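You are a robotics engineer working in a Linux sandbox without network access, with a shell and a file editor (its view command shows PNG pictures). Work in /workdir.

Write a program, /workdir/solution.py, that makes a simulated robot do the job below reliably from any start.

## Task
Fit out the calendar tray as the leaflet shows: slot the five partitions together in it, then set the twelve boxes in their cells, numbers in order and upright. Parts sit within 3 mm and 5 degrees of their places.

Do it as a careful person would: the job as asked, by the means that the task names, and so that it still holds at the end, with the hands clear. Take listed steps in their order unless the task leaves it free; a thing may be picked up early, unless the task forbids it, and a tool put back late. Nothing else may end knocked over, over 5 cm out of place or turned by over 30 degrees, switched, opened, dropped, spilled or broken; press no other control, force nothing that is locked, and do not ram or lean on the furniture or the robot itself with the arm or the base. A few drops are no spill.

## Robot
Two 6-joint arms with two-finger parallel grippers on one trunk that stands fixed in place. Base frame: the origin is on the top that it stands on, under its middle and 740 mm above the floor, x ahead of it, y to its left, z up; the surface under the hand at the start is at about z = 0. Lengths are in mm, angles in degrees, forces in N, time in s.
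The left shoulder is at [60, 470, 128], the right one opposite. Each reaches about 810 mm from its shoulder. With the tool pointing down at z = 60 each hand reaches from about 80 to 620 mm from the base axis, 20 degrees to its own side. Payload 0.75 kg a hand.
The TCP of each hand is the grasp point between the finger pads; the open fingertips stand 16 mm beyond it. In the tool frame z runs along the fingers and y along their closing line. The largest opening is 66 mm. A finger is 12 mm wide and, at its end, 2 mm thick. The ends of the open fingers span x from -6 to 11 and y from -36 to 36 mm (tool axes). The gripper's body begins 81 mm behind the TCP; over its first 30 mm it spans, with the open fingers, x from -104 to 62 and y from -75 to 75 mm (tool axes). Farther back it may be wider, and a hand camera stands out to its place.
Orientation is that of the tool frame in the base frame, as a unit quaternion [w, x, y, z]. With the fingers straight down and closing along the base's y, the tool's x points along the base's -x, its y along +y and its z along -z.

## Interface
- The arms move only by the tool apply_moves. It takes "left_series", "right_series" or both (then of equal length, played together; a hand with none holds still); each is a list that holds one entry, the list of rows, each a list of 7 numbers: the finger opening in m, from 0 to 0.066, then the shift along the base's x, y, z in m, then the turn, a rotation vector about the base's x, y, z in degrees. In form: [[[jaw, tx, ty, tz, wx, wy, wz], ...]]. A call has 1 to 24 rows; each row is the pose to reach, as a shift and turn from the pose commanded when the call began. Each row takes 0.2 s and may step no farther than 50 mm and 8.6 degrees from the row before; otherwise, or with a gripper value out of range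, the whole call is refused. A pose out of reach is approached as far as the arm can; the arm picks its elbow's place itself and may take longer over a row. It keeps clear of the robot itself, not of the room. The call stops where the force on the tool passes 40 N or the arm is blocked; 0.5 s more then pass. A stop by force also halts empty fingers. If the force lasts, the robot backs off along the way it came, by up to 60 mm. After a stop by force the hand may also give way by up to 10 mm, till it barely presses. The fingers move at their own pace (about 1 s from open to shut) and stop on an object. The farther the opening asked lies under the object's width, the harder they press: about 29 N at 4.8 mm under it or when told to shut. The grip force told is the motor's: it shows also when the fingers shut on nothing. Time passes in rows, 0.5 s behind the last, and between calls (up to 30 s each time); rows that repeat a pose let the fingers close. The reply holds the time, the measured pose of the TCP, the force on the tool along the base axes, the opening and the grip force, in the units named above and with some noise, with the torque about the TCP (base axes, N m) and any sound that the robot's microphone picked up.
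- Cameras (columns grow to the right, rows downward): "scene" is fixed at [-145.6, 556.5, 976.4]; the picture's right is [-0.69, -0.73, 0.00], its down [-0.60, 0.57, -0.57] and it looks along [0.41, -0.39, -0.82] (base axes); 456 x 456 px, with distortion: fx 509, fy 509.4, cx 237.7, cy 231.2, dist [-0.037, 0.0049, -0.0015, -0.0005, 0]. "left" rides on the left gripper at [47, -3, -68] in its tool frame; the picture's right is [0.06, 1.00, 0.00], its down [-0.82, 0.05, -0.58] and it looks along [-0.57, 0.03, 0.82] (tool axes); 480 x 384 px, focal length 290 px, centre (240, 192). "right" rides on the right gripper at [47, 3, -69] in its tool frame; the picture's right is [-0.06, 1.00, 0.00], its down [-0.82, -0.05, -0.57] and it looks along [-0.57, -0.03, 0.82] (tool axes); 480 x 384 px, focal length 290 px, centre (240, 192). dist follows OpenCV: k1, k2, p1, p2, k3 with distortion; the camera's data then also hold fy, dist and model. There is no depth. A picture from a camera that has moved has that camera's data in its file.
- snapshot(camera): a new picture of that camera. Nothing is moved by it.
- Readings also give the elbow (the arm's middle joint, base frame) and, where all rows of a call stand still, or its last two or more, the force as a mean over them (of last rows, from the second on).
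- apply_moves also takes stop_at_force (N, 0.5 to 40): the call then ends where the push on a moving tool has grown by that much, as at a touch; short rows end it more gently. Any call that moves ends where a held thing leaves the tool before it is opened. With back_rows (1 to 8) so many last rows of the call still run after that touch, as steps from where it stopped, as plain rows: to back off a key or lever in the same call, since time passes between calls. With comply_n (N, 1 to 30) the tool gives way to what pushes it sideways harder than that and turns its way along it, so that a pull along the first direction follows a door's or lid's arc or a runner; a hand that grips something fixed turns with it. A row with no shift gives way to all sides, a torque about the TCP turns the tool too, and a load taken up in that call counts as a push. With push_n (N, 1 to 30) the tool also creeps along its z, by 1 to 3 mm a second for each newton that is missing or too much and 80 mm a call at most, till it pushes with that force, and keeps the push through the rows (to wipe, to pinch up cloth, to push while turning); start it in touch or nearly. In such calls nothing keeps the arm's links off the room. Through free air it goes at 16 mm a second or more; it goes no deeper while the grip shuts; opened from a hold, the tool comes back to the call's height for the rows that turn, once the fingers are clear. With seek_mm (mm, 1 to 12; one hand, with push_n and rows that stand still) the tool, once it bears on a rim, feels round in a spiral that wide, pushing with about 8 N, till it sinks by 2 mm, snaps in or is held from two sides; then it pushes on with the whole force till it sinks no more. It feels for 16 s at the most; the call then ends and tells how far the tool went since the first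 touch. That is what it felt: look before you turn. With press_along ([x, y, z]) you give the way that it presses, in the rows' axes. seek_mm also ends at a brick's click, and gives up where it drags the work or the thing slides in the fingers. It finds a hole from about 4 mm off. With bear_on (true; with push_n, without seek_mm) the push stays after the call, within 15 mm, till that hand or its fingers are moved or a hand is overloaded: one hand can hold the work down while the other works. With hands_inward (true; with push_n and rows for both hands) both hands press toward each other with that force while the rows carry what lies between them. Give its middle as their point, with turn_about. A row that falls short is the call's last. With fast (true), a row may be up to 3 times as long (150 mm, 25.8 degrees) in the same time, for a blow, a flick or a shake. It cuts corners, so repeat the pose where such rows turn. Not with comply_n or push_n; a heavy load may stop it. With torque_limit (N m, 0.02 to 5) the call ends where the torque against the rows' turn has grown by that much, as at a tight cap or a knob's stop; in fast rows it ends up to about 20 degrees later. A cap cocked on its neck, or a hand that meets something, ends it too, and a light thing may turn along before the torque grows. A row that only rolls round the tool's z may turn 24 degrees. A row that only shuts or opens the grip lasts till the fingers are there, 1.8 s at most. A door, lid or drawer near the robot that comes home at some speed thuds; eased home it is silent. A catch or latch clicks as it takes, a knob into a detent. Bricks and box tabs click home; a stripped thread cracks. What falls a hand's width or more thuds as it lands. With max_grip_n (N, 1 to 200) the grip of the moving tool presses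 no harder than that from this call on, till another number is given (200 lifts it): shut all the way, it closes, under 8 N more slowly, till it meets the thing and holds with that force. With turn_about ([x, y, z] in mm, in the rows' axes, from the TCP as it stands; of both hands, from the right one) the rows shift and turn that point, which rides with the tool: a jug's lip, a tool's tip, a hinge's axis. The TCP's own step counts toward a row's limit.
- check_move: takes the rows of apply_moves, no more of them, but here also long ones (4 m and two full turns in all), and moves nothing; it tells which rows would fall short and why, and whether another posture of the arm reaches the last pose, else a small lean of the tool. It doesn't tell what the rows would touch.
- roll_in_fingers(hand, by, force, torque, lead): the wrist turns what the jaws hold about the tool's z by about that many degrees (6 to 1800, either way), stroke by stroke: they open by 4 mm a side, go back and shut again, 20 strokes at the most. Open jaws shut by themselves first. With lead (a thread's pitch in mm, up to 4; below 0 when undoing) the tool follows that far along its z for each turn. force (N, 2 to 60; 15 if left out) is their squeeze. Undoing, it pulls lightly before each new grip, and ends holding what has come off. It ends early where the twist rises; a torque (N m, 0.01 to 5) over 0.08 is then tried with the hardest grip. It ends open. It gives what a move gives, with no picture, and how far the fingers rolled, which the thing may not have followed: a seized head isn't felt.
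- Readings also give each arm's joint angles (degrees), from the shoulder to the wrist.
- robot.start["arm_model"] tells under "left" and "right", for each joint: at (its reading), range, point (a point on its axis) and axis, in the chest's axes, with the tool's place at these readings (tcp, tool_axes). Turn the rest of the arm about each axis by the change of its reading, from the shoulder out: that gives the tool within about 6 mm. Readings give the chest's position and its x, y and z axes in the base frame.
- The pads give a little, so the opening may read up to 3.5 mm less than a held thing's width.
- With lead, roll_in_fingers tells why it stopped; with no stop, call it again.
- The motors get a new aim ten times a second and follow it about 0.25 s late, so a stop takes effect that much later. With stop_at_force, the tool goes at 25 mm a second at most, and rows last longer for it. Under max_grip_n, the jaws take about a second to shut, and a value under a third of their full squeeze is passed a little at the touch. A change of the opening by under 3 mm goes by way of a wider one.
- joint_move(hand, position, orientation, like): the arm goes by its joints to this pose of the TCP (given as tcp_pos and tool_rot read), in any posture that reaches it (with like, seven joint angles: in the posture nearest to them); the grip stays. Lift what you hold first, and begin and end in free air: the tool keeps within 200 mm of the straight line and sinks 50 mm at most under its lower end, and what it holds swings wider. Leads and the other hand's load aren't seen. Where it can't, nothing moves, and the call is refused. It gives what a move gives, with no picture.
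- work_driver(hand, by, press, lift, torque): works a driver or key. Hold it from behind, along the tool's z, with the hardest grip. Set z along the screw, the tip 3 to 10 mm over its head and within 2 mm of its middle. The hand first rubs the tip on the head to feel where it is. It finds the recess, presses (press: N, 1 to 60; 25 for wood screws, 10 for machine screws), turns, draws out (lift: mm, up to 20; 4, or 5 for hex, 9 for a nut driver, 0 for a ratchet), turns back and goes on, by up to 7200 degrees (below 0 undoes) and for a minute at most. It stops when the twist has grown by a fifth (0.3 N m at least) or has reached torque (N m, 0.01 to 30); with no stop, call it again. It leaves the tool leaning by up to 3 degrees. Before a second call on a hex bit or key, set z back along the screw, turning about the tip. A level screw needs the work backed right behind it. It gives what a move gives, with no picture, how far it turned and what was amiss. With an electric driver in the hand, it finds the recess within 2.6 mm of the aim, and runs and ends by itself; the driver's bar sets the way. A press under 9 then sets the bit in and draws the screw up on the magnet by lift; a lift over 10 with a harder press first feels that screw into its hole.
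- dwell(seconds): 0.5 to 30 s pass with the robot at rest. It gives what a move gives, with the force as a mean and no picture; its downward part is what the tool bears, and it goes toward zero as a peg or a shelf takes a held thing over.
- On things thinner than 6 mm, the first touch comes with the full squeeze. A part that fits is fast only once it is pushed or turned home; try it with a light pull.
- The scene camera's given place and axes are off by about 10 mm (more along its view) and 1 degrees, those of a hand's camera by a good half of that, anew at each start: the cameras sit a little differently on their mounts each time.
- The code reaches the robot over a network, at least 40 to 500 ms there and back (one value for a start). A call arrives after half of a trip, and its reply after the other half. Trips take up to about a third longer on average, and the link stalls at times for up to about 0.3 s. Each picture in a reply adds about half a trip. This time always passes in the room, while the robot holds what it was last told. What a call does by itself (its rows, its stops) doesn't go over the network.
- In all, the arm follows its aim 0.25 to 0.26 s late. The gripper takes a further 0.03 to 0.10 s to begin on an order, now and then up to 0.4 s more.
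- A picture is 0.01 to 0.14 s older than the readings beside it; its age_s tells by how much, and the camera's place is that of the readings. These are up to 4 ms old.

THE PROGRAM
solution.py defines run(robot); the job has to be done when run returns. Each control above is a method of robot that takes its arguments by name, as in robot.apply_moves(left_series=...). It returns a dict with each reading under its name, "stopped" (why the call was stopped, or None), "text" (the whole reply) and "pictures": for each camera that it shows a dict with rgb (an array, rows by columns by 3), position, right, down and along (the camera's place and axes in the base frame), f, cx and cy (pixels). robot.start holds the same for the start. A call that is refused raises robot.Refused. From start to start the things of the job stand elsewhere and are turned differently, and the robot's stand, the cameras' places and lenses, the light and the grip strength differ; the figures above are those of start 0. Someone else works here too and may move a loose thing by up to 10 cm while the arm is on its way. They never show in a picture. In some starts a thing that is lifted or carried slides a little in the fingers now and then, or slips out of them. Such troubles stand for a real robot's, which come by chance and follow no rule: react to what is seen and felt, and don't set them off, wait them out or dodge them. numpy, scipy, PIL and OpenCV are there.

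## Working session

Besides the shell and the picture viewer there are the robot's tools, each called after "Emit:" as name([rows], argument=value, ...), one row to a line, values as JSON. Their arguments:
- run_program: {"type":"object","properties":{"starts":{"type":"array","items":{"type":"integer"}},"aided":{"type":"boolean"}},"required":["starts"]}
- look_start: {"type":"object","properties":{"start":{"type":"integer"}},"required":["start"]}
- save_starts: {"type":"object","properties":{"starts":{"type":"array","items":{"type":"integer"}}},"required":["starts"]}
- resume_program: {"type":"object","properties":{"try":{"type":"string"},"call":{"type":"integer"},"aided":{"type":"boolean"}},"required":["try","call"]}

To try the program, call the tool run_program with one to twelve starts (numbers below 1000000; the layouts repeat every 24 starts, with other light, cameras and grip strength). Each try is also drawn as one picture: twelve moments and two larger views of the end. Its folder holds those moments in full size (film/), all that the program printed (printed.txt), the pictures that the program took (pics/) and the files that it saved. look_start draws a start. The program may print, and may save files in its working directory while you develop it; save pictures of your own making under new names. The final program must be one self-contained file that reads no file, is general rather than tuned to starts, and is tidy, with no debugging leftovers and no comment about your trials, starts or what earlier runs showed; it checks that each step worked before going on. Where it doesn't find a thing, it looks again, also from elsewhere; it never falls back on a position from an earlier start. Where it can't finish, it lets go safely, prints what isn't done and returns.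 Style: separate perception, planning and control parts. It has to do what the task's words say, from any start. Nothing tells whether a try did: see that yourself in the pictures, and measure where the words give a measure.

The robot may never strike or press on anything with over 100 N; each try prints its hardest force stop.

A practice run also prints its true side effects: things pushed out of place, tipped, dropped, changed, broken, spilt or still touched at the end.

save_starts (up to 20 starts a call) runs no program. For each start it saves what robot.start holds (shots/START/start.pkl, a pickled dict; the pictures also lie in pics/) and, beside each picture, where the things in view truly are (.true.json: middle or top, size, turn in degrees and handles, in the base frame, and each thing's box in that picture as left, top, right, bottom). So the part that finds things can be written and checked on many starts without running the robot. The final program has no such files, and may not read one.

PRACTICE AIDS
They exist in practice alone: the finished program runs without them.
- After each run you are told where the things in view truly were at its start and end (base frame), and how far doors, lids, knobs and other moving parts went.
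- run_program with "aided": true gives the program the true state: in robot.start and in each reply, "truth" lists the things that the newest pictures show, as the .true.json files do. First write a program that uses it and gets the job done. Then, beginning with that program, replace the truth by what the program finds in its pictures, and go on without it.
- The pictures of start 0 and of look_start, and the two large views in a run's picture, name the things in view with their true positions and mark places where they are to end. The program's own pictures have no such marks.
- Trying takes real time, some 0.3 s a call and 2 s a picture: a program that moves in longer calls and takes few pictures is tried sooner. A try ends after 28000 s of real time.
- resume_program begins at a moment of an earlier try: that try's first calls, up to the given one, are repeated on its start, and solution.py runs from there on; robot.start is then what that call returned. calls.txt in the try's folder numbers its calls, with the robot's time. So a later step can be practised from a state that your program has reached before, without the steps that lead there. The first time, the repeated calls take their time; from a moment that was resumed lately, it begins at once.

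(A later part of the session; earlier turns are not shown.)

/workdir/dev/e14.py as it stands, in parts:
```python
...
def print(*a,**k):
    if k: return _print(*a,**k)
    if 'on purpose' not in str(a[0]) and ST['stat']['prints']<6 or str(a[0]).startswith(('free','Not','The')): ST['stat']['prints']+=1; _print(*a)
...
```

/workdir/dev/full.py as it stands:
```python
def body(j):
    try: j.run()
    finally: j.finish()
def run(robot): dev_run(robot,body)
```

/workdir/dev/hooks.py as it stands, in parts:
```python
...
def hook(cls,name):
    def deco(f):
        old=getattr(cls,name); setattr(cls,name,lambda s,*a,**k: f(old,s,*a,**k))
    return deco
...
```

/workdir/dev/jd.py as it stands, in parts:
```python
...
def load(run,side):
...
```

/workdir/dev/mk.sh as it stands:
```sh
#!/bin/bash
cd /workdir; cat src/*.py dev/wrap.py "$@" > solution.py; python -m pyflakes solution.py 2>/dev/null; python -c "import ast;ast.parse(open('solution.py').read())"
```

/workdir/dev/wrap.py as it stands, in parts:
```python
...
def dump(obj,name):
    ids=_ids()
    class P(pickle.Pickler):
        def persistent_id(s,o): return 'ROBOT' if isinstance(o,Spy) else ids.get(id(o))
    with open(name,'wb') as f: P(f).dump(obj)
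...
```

Emit:
run_program(starts=[5029,5019,5034], aided=true)

```text
start 5029: the program ran to its end; ended at 1465 s after 615 calls; force stops 0; side effects: none; picture: runs/039_start5029/film.png
truly, at the start (base frame, mm): long partition middle [427.0, 233.0, 21.0], turned -85.0 degrees; long partition middle [463.0, 236.0, 21.0], turned -85.0 degrees; short partition middle [437.0, -326.0, 21.0], turned -106.0 degrees; short partition middle [472.0, -336.0, 21.0], turned -106.0 degrees; short partition middle [506.0, -346.0, 21.0], turned -106.0 degrees; number one box middle [305.0, -503.0, 26.0], turned -122.0 degrees; number two box middle [260.0, 346.0, 26.0], turned -174.0 degrees; number three box middle [475.0, -88.0, 26.0], turned -127.0 degrees; number four box middle [178.0, -142.0, 26.0], turned -45.0 degrees; number five box middle [77.0, 106.0, 26.0], turned 66.0 degrees; number six box middle [252.0, -286.0, 26.0], turned -163.0 degrees; number seven box middle [279.0, 208.0, 26.0], turned 161.0 degrees; number eight box middle [465.0, 30.0, 26.0], turned 37.0 degrees; number nine box middle [333.0, -337.0, 26.0], turned 58.0 degrees; number ten box middle [165.0, 342.0, 26.0], turned -156.0 degrees; number eleven box middle [119.0, -279.0, 26.0], turned 16.0 degrees
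truly, at the end (base frame, mm): long partition middle [302.0, -30.0, 26.0], turned 90.0 degrees; long partition middle [349.0, -30.0, 26.0], turned 90.0 degrees; short partition middle [325.0, -90.0, 26.0], turned 180.0 degrees; short partition middle [325.0, 29.0, 26.0], turned -180.0 degrees; short partition middle [325.0, -30.0, 26.0], turned -180.0 degrees; number one box middle [375.0, 53.0, 36.0], turned -91.0 degrees; number two box middle [375.0, -1.0, 36.0], turned -90.0 degrees; number three box middle [376.0, -60.0, 36.0], turned -90.0 degrees; number four box middle [376.0, -114.0, 36.0], turned -90.0 degrees; number five box middle [326.0, 53.0, 36.0], turned -90.0 degrees; number six box middle [325.0, -1.0, 36.0], turned -90.0 degrees; number seven box middle [325.0, -61.0, 36.0], turned -90.0 degrees; number eight box middle [326.0, -114.0, 36.0], turned -89.0 degrees; number nine box middle [275.0, 54.0, 36.0], turned -90.0 degrees; number ten box middle [276.0, -1.0, 36.0], turned -90.0 degrees; number eleven box middle [277.0, -59.0, 36.0], turned -90.0 degrees
The tray is fitted out.
free 0 calls 615 cpu 59 {'B0+': 12, 'P0+': 5, 'insp17': 1, 'insp7': 1, 'notthere': 1, 'pressb': 1, 'search': 1}

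start 5019: the program ran to its end; ended at 1518 s after 701 calls; force stops 0; side effects: none; picture: runs/039_start5019/film.png
truly, at the start (base frame, mm): long partition middle [441.0, 343.0, 21.0], turned -92.0 degrees; long partition middle [477.0, 342.0, 21.0], turned -92.0 degrees; short partition middle [414.0, -216.0, 21.0], turned -77.0 degrees; short partition middle [449.0, -208.0, 21.0], turned -77.0 degrees; short partition middle [484.0, -201.0, 21.0], turned -77.0 degrees; number one box middle [171.0, -229.0, 26.0], turned 44.0 degrees; number two box middle [196.0, 235.0, 26.0], turned -81.0 degrees; number three box middle [125.0, -346.0, 26.0], turned 91.0 degrees; number four box middle [133.0, 6.0, 26.0], turned -178.0 degrees; number five box middle [304.0, 284.0, 26.0], turned 75.0 degrees; number six box middle [304.0, -200.0, 26.0], turned 84.0 degrees; number seven box middle [197.0, 548.0, 26.0], turned -46.0 degrees; number eight box middle [220.0, 381.0, 26.0], turned -20.0 degrees; number nine box middle [447.0, -46.0, 26.0], turned -178.0 degrees; number ten box middle [364.0, 497.0, 26.0], turned -82.0 degrees; number eleven box middle [289.0, -347.0, 26.0], turned 96.0 degrees
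truly, at the end (base frame, mm): long partition middle [300.0, 69.0, 26.0], turned 90.0 degrees; long partition middle [347.0, 69.0, 26.0], turned 90.0 degrees; short partition middle [324.0, 128.0, 26.0], turned 180.0 degrees; short partition middle [324.0, 69.0, 26.0], turned 180.0 degrees; short partition middle [324.0, 11.0, 26.0], turned 180.0 degrees; number one box middle [374.0, 153.0, 36.0], turned -90.0 degrees; number two box middle [373.0, 98.0, 36.0], turned -90.0 degrees; number three box middle [374.0, 40.0, 36.0], turned -90.0 degrees; number four box middle [374.0, -14.0, 36.0], turned -91.0 degrees; number five box middle [323.0, 152.0, 36.0], turned -90.0 degrees; number six box middle [324.0, 99.0, 36.0], turned -90.0 degrees; number seven box middle [324.0, 40.0, 36.0], turned -90.0 degrees; number eight box middle [323.0, -14.0, 36.0], turned -90.0 degrees; number nine box middle [273.0, 152.0, 36.0], turned -90.0 degrees; number ten box middle [274.0, 99.0, 36.0], turned -90.0 degrees; number eleven box middle [274.0, 40.0, 36.0], turned -90.0 degrees
The tray is fitted out.
free 0 calls 701 cpu 61 {'B0+': 12, 'P0+': 7, 'insp6': 1, 'insp9': 1, 'otherkind': 1}

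start 5034: the program ran to its end; ended at 1196 s after 602 calls; force stops 0; side effects: none; picture: runs/039_start5034/film.png
truly, at the start (base frame, mm): long partition middle [354.0, 172.0, 21.0], turned -69.0 degrees; long partition middle [387.0, 185.0, 21.0], turned -69.0 degrees; short partition middle [325.0, -366.0, 21.0], turned -91.0 degrees; short partition middle [361.0, -367.0, 21.0], turned -91.0 degrees; short partition middle [397.0, -368.0, 21.0], turned -91.0 degrees; number one box middle [135.0, -171.0, 26.0], turned 162.0 degrees; number two box middle [96.0, -37.0, 26.0], turned -98.0 degrees; number three box middle [418.0, -107.0, 26.0], turned 61.0 degrees; number four box middle [251.0, -321.0, 26.0], turned 113.0 degrees; number five box middle [256.0, 370.0, 26.0], turned 160.0 degrees; number six box middle [57.0, -206.0, 26.0], turned 79.0 degrees; number seven box middle [123.0, 270.0, 26.0], turned 127.0 degrees; number eight box middle [89.0, 95.0, 26.0], turned 53.0 degrees; number nine box middle [135.0, -334.0, 26.0], turned -170.0 degrees; number ten box middle [235.0, 249.0, 26.0], turned -161.0 degrees; number eleven box middle [213.0, -503.0, 26.0], turned 33.0 degrees
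truly, at the end (base frame, mm): long partition middle [251.0, -80.0, 26.0], turned 90.0 degrees; long partition middle [298.0, -80.0, 26.0], turned 90.0 degrees; short partition middle [274.0, -139.0, 26.0], turned 180.0 degrees; short partition middle [274.0, -79.0, 26.0], turned 180.0 degrees; short partition middle [274.0, -21.0, 26.0], turned 180.0 degrees; number one box middle [325.0, 4.0, 36.0], turned -90.0 degrees; number two box middle [325.0, -50.0, 36.0], turned -90.0 degrees; number three box middle [324.0, -109.0, 36.0], turned -90.0 degrees; number four box middle [324.0, -163.0, 36.0], turned -90.0 degrees; number five box middle [275.0, 3.0, 36.0], turned -90.0 degrees; number six box middle [275.0, -50.0, 36.0], turned -90.0 degrees; number seven box middle [274.0, -110.0, 36.0], turned -90.0 degrees; number eight box middle [275.0, -163.0, 36.0], turned -89.0 degrees; number nine box middle [225.0, 4.0, 36.0], turned -91.0 degrees; number ten box middle [225.0, -51.0, 36.0], turned -90.0 degrees; number eleven box middle [225.0, -109.0, 36.0], turned -90.0 degrees
box 11: something is in the way
The tray is fitted out.
free 0 calls 602 cpu 56 {'B0+': 12, 'P0+': 5, 'insp5': 2}
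```

```bash
cd /workdir && cat src/*.py > solution.py && python -m pyflakes solution.py; grep -E "close view short|recognise short|SEARCH" runs/039_start5029/dev.txt | cut -c1-140; echo ---; grep -B12 -A22 "TROUBLE" runs/039_start5034/dev.txt | cut -c1-190
```

```text
  [114] close view short partition right turn 90
  [114] recognise short partition -> short partition False [0. 0. 0. 0. 0. 0.]
  [116] close view short partition right turn 90
  [116] recognise short partition -> short partition True [0.01 1.21 0.39 2.05 0.13 0.12]
  [151] close view short partition right turn 90
  [151] recognise short partition -> short partition True [-1.2  -0.21 -0.09 -0.08  0.08 -0.82]
  [182] SEARCH short partition [ 442.97 -323.99   30.  ]
  [197] close view short partition right turn -60
  [197] recognise short partition -> short partition True [-0.44 -0.8  -0.48 -1.03  0.09 -0.04]
---
   [510] l at [235.4 -44.5  99. ] miss [-0.05  0.05  1.24 -0.13  0.02  0.43] F [ 0  1 -4] 30.2
  [512] seated box 10 2 [  1.   111.96   0.98 102.33   1.     6.82   0.96 132.6 ] rel [ 0.33  0.4  -0.09 -0.16  0.5   0.16] sits True
   [513] l at [244.8 347.1 240.5] miss [-0.96 -0.55  1.88  0.09 -0.28  0.01] F [ 4 -3  4] 30.2
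   [514] r at [ 195.4 -522.4  166.5] miss [ 0.19  1.22 -1.1  -0.03  0.29  0.12] F [2 0 2] 66.2
  [515] close view box 11 right turn 89
  [515] recognise box 11 -> box 11 True [ 0.41  1.78  1.33  0.04 -1.06 -0.06]
== [515] box 11 right from [ 216.65 -501.27] 33 to [ 228.53 -108.76] seat grip [-1.89  5.73 52.  ] w 14.0 lean 5 tilt 1 -> 0
   [516] r at [ 206.9 -500.1  102.9] miss [ 0.99 -0.1   4.46  0.07  0.16 -0.01] F [ 0 -1  3] 66.2
  [517] refine box 11 True [ 0.16 -0.25 -0.5  -0.19  0.53  0.17]
   [518] text: right hand out of reach, approached as far as the arm can: row 2 (row 2: the arm would meet the robot's body; short by 5.0 mm and 0.0 degrees)
   [518] r at [ 206.8 -499.5  101.9] miss [ 0.57  0.16 19.08  0.79  0.19 -0.28] F [-2  0  2] 29.9
   [519] r at [ 207.7 -499.8   81.5] miss [ 1.37 -0.32  9.71  0.46 -0.32  0.04] F [0 0 4] 29.9
[519] TROUBLE box 11 something is in the way
   [520] r at [ 220.3 -480.3  178.9] miss [ 1.53  0.89 10.05  0.49 -0.68 -0.01] F [ 0 -1  3] 66.1
  [521] close view box 11 right turn -60
  [521] recognise box 11 -> box 11 True [-0.5  -0.23 -0.15  0.3   0.27 -0.07]
== [521] box 11 right from [ 216.64 -501.86] 33 to [ 228.53 -108.76] seat grip [ 2.43 11.89 52.  ] w 14.0 lean 5 tilt 0 -> 0
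   [523] r at [ 209.  -494.9  106.8] miss [ 0.17 -0.24  7.82 -1.18 -0.04 -0.48] F [-1  0  3] 66.1
  [524] refine box 11 True [ 0.48 -0.03  0.33  0.12 -0.41 -0.15]
   [525] text: right hand out of reach, approached as far as the arm can: row 7 (row 7: the arm would meet the robot's body; short by 4.0 mm and 0.0 degrees)
   [525] r at [ 208.1 -494.7   95.9] miss [-0.65 -0.19 11.96 -1.29  0.32  0.12] F [-1 -1  3] 30.1
   [526] r at [ 209.7 -493.7   78.8] miss [ 0.88  0.7   5.91 -0.52  0.14  0.2 ] F [0 0 4] 30.1
   [527] r at [ 209.4 -494.9   64.4] miss [ 0.51 -0.64  3.58  0.16 -0.16 -0.45] F [-1  0  4] 30.1
   [528] r at [ 209.4 -494.    54.3] miss [ 0.47  0.15  1.52 -0.11  0.11 -0.03] F [-1  0  3] 30.1
   [529] r at [ 209.5 -494.    54.1] miss [ 0.57  0.15  1.32 -0.11  0.11 -0.03] F [ 0 -1  0] 12.4
   [530] r at [ 210.9 -493.9   65.3] miss [ 1.39  0.24  1.15 -0.13  0.01 -0.01] F [ 2  0 -5] 12.4
   [531] r at [ 210.5 -493.9   91.9] miss [ 0.97  0.52  1.63 -0.04  0.02  0.27] F [ 1  0 -6] 12.4
   [533] r at [ 237.6 -120.3  138.4] miss [ 0.48 -0.84  0.54  1.33  0.7   0.32] F [ 0 -2  2] 12.4 rel [-1.25  0.88 75.09  4.14  5.61  0.2 ]
   [534] l at [307.4  28.  248.3] miss [-1.04  3.02  7.37 -0.74 -1.3   0.33] F [ 6 -6  4] 66.0
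   [535] r at [ 237.2 -119.8  124.6] miss [ 0.24 -0.43  0.76  1.07  0.27  0.11] F [0 1 3] 12.5 rel [-1.42  0.98 61.17  4.55  5.33  0.03]
  [537] follow 3.0 [  0.9  100.7    0.87 151.56   0.92  39.22   0.96 107.13] slid [ 0.07 -0.4   0.1  -0.03  0.82  0.35] rel [-0.64  0.79 60.97  4.54  6.38  0.64]
   [538] r at [ 236.3 -116.6  114.4] miss [-0.8   0.99  0.17  0.45  0.35  0.08] F [-1  1  2] 12.5 rel [-2.27 -0.23 50.41  4.44  4.7   0.04]
   [539] r at [ 237.2 -117.7  104.3] miss [ 0.22 -0.18  0.09  0.19 -0.07  0.15] F [1 0 1] 12.5 rel [-0.82  1.14 40.21  4.86  4.44  0.14]
   [541] r at [ 240.8 -114.2   80.6] miss [ 0.44  0.31  0.69  0.56 -0.04  0.03] F [-3 -5 -1] 12.5 rel [-0.82  0.55 16.85  0.06  0.56  0.02]
   [542] r at [ 240.3 -115.2   74. ] miss [ 0.02 -0.72  0.2   0.11  0.09 -0.12] F [0 2 3] 12.5 rel [ 0.59 -0.05 10.24 -0.09  0.11 -0.13]
python3.13: No module named pyflakes
```

```bash
cd /workdir && grep -h -A1 "out of reach" runs/0{22,28,29,30,33,34,35,39}_*/dev.txt | cut -c1-200 | head -70; grep -l "out of reach" runs/0{22,28,29,30,33,34,35,39}_*/dev.txt | wc -l; ls runs/0{22,28,29,30,33,34,35,39}_*/dev.txt | wc -l; python - <<'E'
import pickle
L=pickle.load(open('/workdir/runs/039_start5034/log.pkl','rb'))
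n,k,r=L[518]; print([x for x in r if x!='truth']); print(r['text'][:330]); print(len(k['right_series'][0]), r['time_s']-L[517][2].get('time_s',L[516][2]['time_s']))
import numpy as np; np.set_printoptions(suppress=True,precision=1); print(np.array(k['right_series'][0])*[1e3,1e3,1e3,1e3,1,1,1]); print(r['right_joint angles'])
E
```

```text
   [512] text: right hand out of reach, approached as far as the arm can: row 11 (row 11: the arm would meet the robot's body; short by 3.0 mm and 0.0 degrees)
   [512] r at [ 207.1 -499.5  101.2] miss [-0.05  0.11  2.83  0.44  0.37  0.17] F [ 2 -1  3] 66.1
--
   [514] text: right hand out of reach, approached as far as the arm can: row 2 (row 2: the arm would meet the robot's body; short by 5.0 mm and 0.0 degrees)
   [514] r at [ 206.9 -499.   100.8] miss [ 0.11  0.11 17.04  0.71  0.54  0.12] F [-1  0  2] 29.9
--
   [521] text: right hand out of reach, approached as far as the arm can: row 8 (row 8: the arm would meet the robot's body; short by 4.0 mm and 0.0 degrees)
   [521] r at [ 210.3 -494.5   93.5] miss [ 1.19  0.09  9.65 -0.64 -0.15  0.46] F [0 1 4] 30.1
--
   [366] text: right hand out of reach, approached as far as the arm can: row 6 (row 6: the arm would meet the robot's body; short by 4.0 mm and 0.0 degrees)
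   [366] r at [ 114.9 -336.5   90.3] miss [ 0.04  0.66  7.33 -0.28  0.13  0.34] F [0 0 3] 29.9
--
   [518] text: right hand out of reach, approached as far as the arm can: row 2 (row 2: the arm would meet the robot's body; short by 5.0 mm and 0.0 degrees)
   [518] r at [ 206.8 -499.5  101.9] miss [ 0.57  0.16 19.08  0.79  0.19 -0.28] F [-2  0  2] 29.9
--
   [525] text: right hand out of reach, approached as far as the arm can: row 7 (row 7: the arm would meet the robot's body; short by 4.0 mm and 0.0 degrees)
   [525] r at [ 208.1 -494.7   95.9] miss [-0.65 -0.19 11.96 -1.29  0.32  0.12] F [-1 -1  3] 30.1
3
50
['stopped', 'text', 'time_s', 'left_tcp_pos', 'left_tool_rot', 'left_force', 'left_torque', 'left_opening', 'left_finger_force', 'left_joint angles', 'left_elbow', 'right_tcp_pos', 'right_tool_rot', 'right_force', 'right_torque', 'right_opening', 'right_finger_force', 'right_joint angles', 'right_elbow', 'right hand out of reach, approached as far as the arm can', "right joints allow a turn about the tool's z of", 'chest position', 'chest axes', 'pictures']
time_s: 1020.7
left_tcp_pos: [244.6, 348.3, 239.5]
left_tool_rot: [-0.004, 0.033, 0.999, -0.012]
left_force: [2.0, -1.9, 1.0]
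left_torque: [0.06, 0.06, 0.02]
left_opening: 30.2
left_finger_force: 0.0
left_joint angles: [32.2, -26.3, 0.0, 113.3, 1.4, 92.7, 28.4]
left_elbow: [-7.9, 513.2, 424.4]
right_tcp_pos: [206.8, -499.5, 101.
9 1.7000000000000455
[[ 30.   -0.3  -0.6  -2.5  -0.3   0.1  -0.1]
 [ 30.   -0.3  -0.5  -4.9  -0.4   0.2  -0.1]
 [ 30.   -0.4  -0.4  -7.4  -0.5   0.2   0. ]
 [ 30.   -0.4  -0.3  -9.8  -0.5   0.3   0.1]
 [ 30.   -0.5  -0.2 -12.3  -0.6   0.3   0.1]
 [ 30.   -0.5  -0.2 -12.3  -0.6   0.3   0.1]
 [ 30.   -0.4  -0.3 -14.5  -0.6   0.4   0.1]
 [ 30.   -0.2  -0.3 -16.8  -0.7   0.4   0.1]
 [ 30.   -0.2  -0.3 -16.8  -0.7   0.4   0.1]]
[-16.8, -34.3, 0.0, 145.5, 4.3, 71.9, 64.5]
```

```bash
cd /workdir && cat src/f_kinematics.py; grep -n "GRIPPER_BODY" -B2 -A6 src/b_models.py
```

```text
# =====================================================================================
# Planning: the arms' kinematics
# =====================================================================================

DOWN = np.diag([-1.0, 1.0, -1.0])
MOVING_JOINTS = [0, 1, 3, 4, 5, 6]


def hand_pose(x, y, z, yaw, lean=0.0):
    """The fingers point down, or by `lean` toward where the camera looks; it looks toward `yaw`."""
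    return pose((x, y, z), rotation((0, 0, yaw)) @ rotation((0, -lean, 0)) @ DOWN)


class Kinematics:
    """Closed forms for one arm, with the elbow up. The left arm mirrors the right one."""

    def __init__(self, model, chest):
        points, tcp = np.array(model["point"]), np.array(model["tcp"])
        upper = points[3] - points[1]
        self.shoulder = points[1] + np.round(chest)
        self.lengths = [np.linalg.norm(v) for v in (upper, points[5] - points[3], tcp - points[5])]
        self.crank = math.degrees(math.atan2(math.hypot(*upper[:2]), upper[2])) - model["at"][1]
        self.mirror = np.diag([1.0, round(model["axis"][0][2]), 1.0])
        self.limits = np.array(model["range"], float)[MOVING_JOINTS]
        self.limits[2, 0] = 20

    def joint_places(self, joints):
        """Shoulder, elbow and wrist."""
        swing, upper, fore = RAD * np.array([joints[0], joints[1] + self.crank, joints[1] + joints[2]])
        radial = self.mirror @ (math.cos(swing), math.sin(swing), 0)
        links = [length * (radial * math.sin(angle) + (0, 0, math.cos(angle)))
                 for length, angle in zip(self.lengths, (upper, fore))]
        return np.cumsum([self.shoulder, *links], axis=0)

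    def forward(self, joints):
        turn = rotation((0, 0, joints[0])) @ rotation((0, joints[1] + joints[2], 0)) @ rotation((0, 0, joints[3]))
        turn = self.mirror @ turn @ rotation((0, joints[4], 0)) @ rotation((0, 0, joints[5])) @ self.mirror
        return pose(self.joint_places(joints)[2] + self.lengths[2] * turn[:, 2], turn)

    def solve(self, hands):
        """The joint angles for one pose of the tool or for many; NaN where it is too far."""
        upper, fore, tool = self.lengths
        wrist = (hands[..., :3, 3] - tool * hands[..., :3, 2] - self.shoulder) @ self.mirror
        turn = self.mirror @ hands[..., :3, :3] @ self.mirror
        x, y, z = np.moveaxis(wrist, -1, 0)
        span, swing, slope = np.linalg.norm(wrist, axis=-1), np.arctan2(y, x), np.arctan2(np.hypot(x, y), z)
        with np.errstate(invalid="ignore"):
            incline = slope - np.arccos((upper ** 2 + span ** 2 - fore ** 2) / (2 * upper * span))
            pitch = slope + np.arccos((fore ** 2 + span ** 2 - upper ** 2) / (2 * fore * span))
        c, s, cp, sp = np.cos(swing), np.sin(swing), np.cos(pitch), np.sin(pitch)
        forearm = np.stack([c * cp, s * cp, -sp, -s, c, 0 * c, c * sp, s * sp, cp], -1)
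        rest = forearm.reshape(turn.shape) @ turn
        shoulder = incline - self.crank * RAD
        return np.stack([swing, shoulder, pitch - shoulder, np.arctan2(rest[..., 1, 2], rest[..., 0, 2]),
                         np.arccos(rest[..., 2, 2].clip(-1, 1)),
                         np.arctan2(rest[..., 2, 1], -rest[..., 2, 0])], -1) / RAD

    def within_reach(self, hand):
        """The pose, drawn toward the shoulder if it would stretch the elbow too far."""
        wrist = hand[:3, 3] - self.lengths[2] * hand[:3, 2] - self.shoulder
        farthest = np.linalg.norm(self.joint_places([0, 0, self.limits[2, 0] + 8])[2] - self.shoulder)
        return shifted(hand, unit(wrist) * min(0, farthest - np.linalg.norm(wrist)))

    def slack(self, joints):
        """How many degrees the joints stay within their ranges; negative where a pose is out of reach."""
        room = np.minimum(joints - self.limits[:, 0], self.limits[:, 1] - joints)
        room[..., 4] = np.minimum(room[..., 4], joints[..., 4] - 10)
        return np.nan_to_num(room.min(-1), nan=-99)

    def sweep(self, start, goal, shares):
        """Poses on the way between two: the tool swings round the shoulder and turns as the joints would."""
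        ends = np.array([start, goal])
        joints = self.solve(ends)
        x, y, z = (ends[:, :3, 3] - self.shoulder).T
        states = np.c_[np.hypot(x, y), np.arctan2(y, x), z, joints]
        return [pose(self.shoulder + (radius * math.cos(angle), radius * math.sin(angle), height),
                     self.forward(between)[:3, :3])
                for radius, angle, height, *between in states[0] + np.outer(shares, states[1] - states[0])]
131-
132-
133:GRIPPER_BODY = [block((-104, 62), (-75, 75), (-150, -81), UNKNOWN), block((-45, 45), (-45, 45), (-240, -150), UNKNOWN)]
134-TRAY = tray_shape()
135-LEAFLET = [block((-210, 210), (0, 2), (0, 297), WHITE)]
136-LONG = partition_kind("long partition", INSIDE[0], SHORT_GROOVES, slots_up=True)
137-SHORT = partition_kind("short partition", INSIDE[1], LONG_GROOVES, slots_up=False)
138-BOXES = [box_kind(index) for index in range(12)]
139-KINDS = (LONG, SHORT, *BOXES)
```

```bash
cd /workdir && cat > dev/t57.py <<'E'
import pickle,glob,numpy as np
np.set_printoptions(suppress=True,precision=1,linewidth=200)
rows=[]
for f in sorted(glob.glob('/workdir/runs/0[23][0-9]_*/log.pkl')):
    L=pickle.load(open(f,'rb')); run=f.split('/')[-2]
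    for i,(n,k,r) in enumerate(L):
        if n!='apply_moves': continue
        for s in ('left','right'):
            if s+'_series' in k:
                q=r[s+'_joint angles']; short=any(x.startswith(s+' hand out of reach') for x in r)
                if q[3]>136 or short:
                    p=np.array(r[s+'_tcp_pos']); rad=np.hypot(p[0]-60,abs(p[1])-470)
                    rows.append((run,i,s[0],short,q,round(rad),p[2], r['text'].split('out of reach')[1][:140].split('(')[1].split('\n')[0] if short else ''))
    if 'rng' not in globals(): rng=L[0][2]['arm_model']['right']['range']; print(rng)
pickle.dump(rows,open('/tmp/rows.pkl','wb'))
print(len(rows))
for r in rows:
    if r[3]: print(r)
ok=sorted((r for r in rows if not r[3]),key=lambda r:-r[4][3]); seen=set()
for r in ok:
    if (r[0],r[1]//15) not in seen and len(seen)<22: seen.add((r[0],r[1]//15)); print(r)
E
python dev/t57.py
```

```text
[[-175.0, 175.0], [-104.0, 70.0], [0.0, 0.0], [2.0, 178.0], [-175.0, 175.0], [-105.0, 126.0], [-175.0, 175.0]]
918
('033_start306', 512, 'r', True, [-15.2, -33.7, 0.0, 145.3, 3.0, 72.0, 66.1], 150, np.float64(101.2), "row 11: the arm would meet the robot's body; short by 3.0 mm and 0.0 degrees)")
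('033_start306', 514, 'r', True, [-15.0, -33.6, 0.0, 145.4, 3.0, 71.9, 66.2], 150, np.float64(100.8), "row 2: the arm would meet the robot's body; short by 5.0 mm and 0.0 degrees)")
('033_start306', 521, 'r', True, [0.3, -34.3, 0.0, 147.4, -7.8, 68.8, -84.4], 152, np.float64(93.5), "row 8: the arm would meet the robot's body; short by 4.0 mm and 0.0 degrees)")
('039_start5019', 366, 'r', True, [54.0, -22.8, 0.0, 142.7, 10.1, 77.6, 23.5], 144, np.float64(90.3), "row 6: the arm would meet the robot's body; short by 4.0 mm and 0.0 degrees)")
('039_start5034', 518, 'r', True, [-16.8, -34.3, 0.0, 145.5, 4.3, 71.9, 64.5], 150, np.float64(101.9), "row 2: the arm would meet the robot's body; short by 5.0 mm and 0.0 degrees)")
('039_start5034', 525, 'r', True, [0.7, -34.8, 0.0, 147.3, -8.1, 69.7, -83.7], 150, np.float64(95.9), "row 7: the arm would meet the robot's body; short by 4.0 mm and 0.0 degrees)")
('035_start318', 539, 'r', False, [15.3, -27.5, 0.0, 153.6, -17.6, 53.4, -71.4], 170, np.float64(51.2), '')
('035_start318', 540, 'r', False, [14.8, -27.5, 0.0, 153.6, -17.5, 53.3, -72.0], 170, np.float64(51.1), '')
('033_start306', 525, 'r', False, [-0.4, -29.0, 0.0, 152.9, -7.9, 58.0, -83.4], 152, np.float64(53.7), '')
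('039_start5034', 528, 'r', False, [-0.6, -29.2, 0.0, 152.9, -7.7, 58.2, -83.9], 151, np.float64(54.3), '')
('033_start306', 524, 'r', False, [-0.5, -29.0, 0.0, 152.8, -7.8, 58.0, -83.7], 152, np.float64(53.8), '')
('022_start102', 537, 'r', False, [15.5, -27.7, 0.0, 152.6, -17.4, 55.4, -71.8], 170, np.float64(56.2), '')
('029_start202', 1098, 'l', False, [7.0, -27.2, 0.0, 151.9, 3.2, 59.5, 26.5], 148, np.float64(52.4), '')
('035_start313', 316, 'r', False, [47.9, -27.2, 0.0, 151.9, 1.8, 54.2, -30.0], 166, np.float64(51.7), '')
('035_start319', 666, 'l', False, [49.1, -27.1, 0.0, 151.8, -3.3, 57.5, -9.3], 156, np.float64(52.2), '')
('035_start322', 559, 'l', False, [7.9, -27.1, 0.0, 151.7, 2.8, 59.9, 17.6], 148, np.float64(52.8), '')
('022_start106', 1100, 'l', False, [7.1, -27.5, 0.0, 151.3, 3.4, 60.9, 26.4], 148, np.float64(56.0), '')
('035_start322', 286, 'r', False, [39.3, -25.7, 0.0, 151.3, -4.0, 61.1, -5.4], 145, np.float64(51.7), '')
('022_start103', 639, 'l', False, [47.2, -27.3, 0.0, 151.1, -2.1, 58.8, 8.4], 156, np.float64(55.6), '')
('033_start308', 277, 'r', False, [28.6, -20.3, 0.0, 151.1, 27.0, 55.9, 64.6], 184, np.float64(49.4), '')
('029_start201', 491, 'l', False, [-35.7, -25.4, 0.0, 150.9, -1.3, 58.1, -11.9], 157, np.float64(51.0), '')
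('029_start202', 482, 'r', False, [39.0, -25.5, 0.0, 150.9, -4.0, 61.5, -5.8], 146, np.float64(52.8), '')
('022_start106', 295, 'r', False, [38.9, -26.5, 0.0, 150.7, -4.4, 62.3, -5.9], 146, np.float64(56.6), '')
('035_start315', 550, 'l', False, [35.1, -24.5, 0.0, 150.5, -9.7, 53.9, -91.4], 176, np.float64(51.7), '')
('035_start321', 441, 'l', False, [-38.3, -24.8, 0.0, 150.5, 0.5, 58.1, 4.4], 159, np.float64(50.8), '')
('033_start306', 459, 'r', False, [62.0, -25.2, 0.0, 150.4, -4.6, 60.7, -30.5], 152, np.float64(53.9), '')
('039_start5019', 530, 'l', False, [35.2, -24.1, 0.0, 150.3, -9.5, 53.9, -91.3], 177, np.float64(51.1), '')
('039_start5034', 462, 'r', False, [62.1, -24.9, 0.0, 150.3, -4.3, 60.4, -30.3], 153, np.float64(53.3), '')
```

```bash
cd /workdir && cp solution.py /tmp/solution_plain2.py && cat > dev/blur.py <<'E'
@hook(Driver,'snapshot')
def _(old,s,arm):
    p=old(s,arm); return dict(p,rgb=cv2.GaussianBlur(np.ascontiguousarray(p['rgb']),(0,0),0.85))
E
dev/mk.sh dev/hooks.py dev/blur.py dev/full.py
```

```text
(no output)
```

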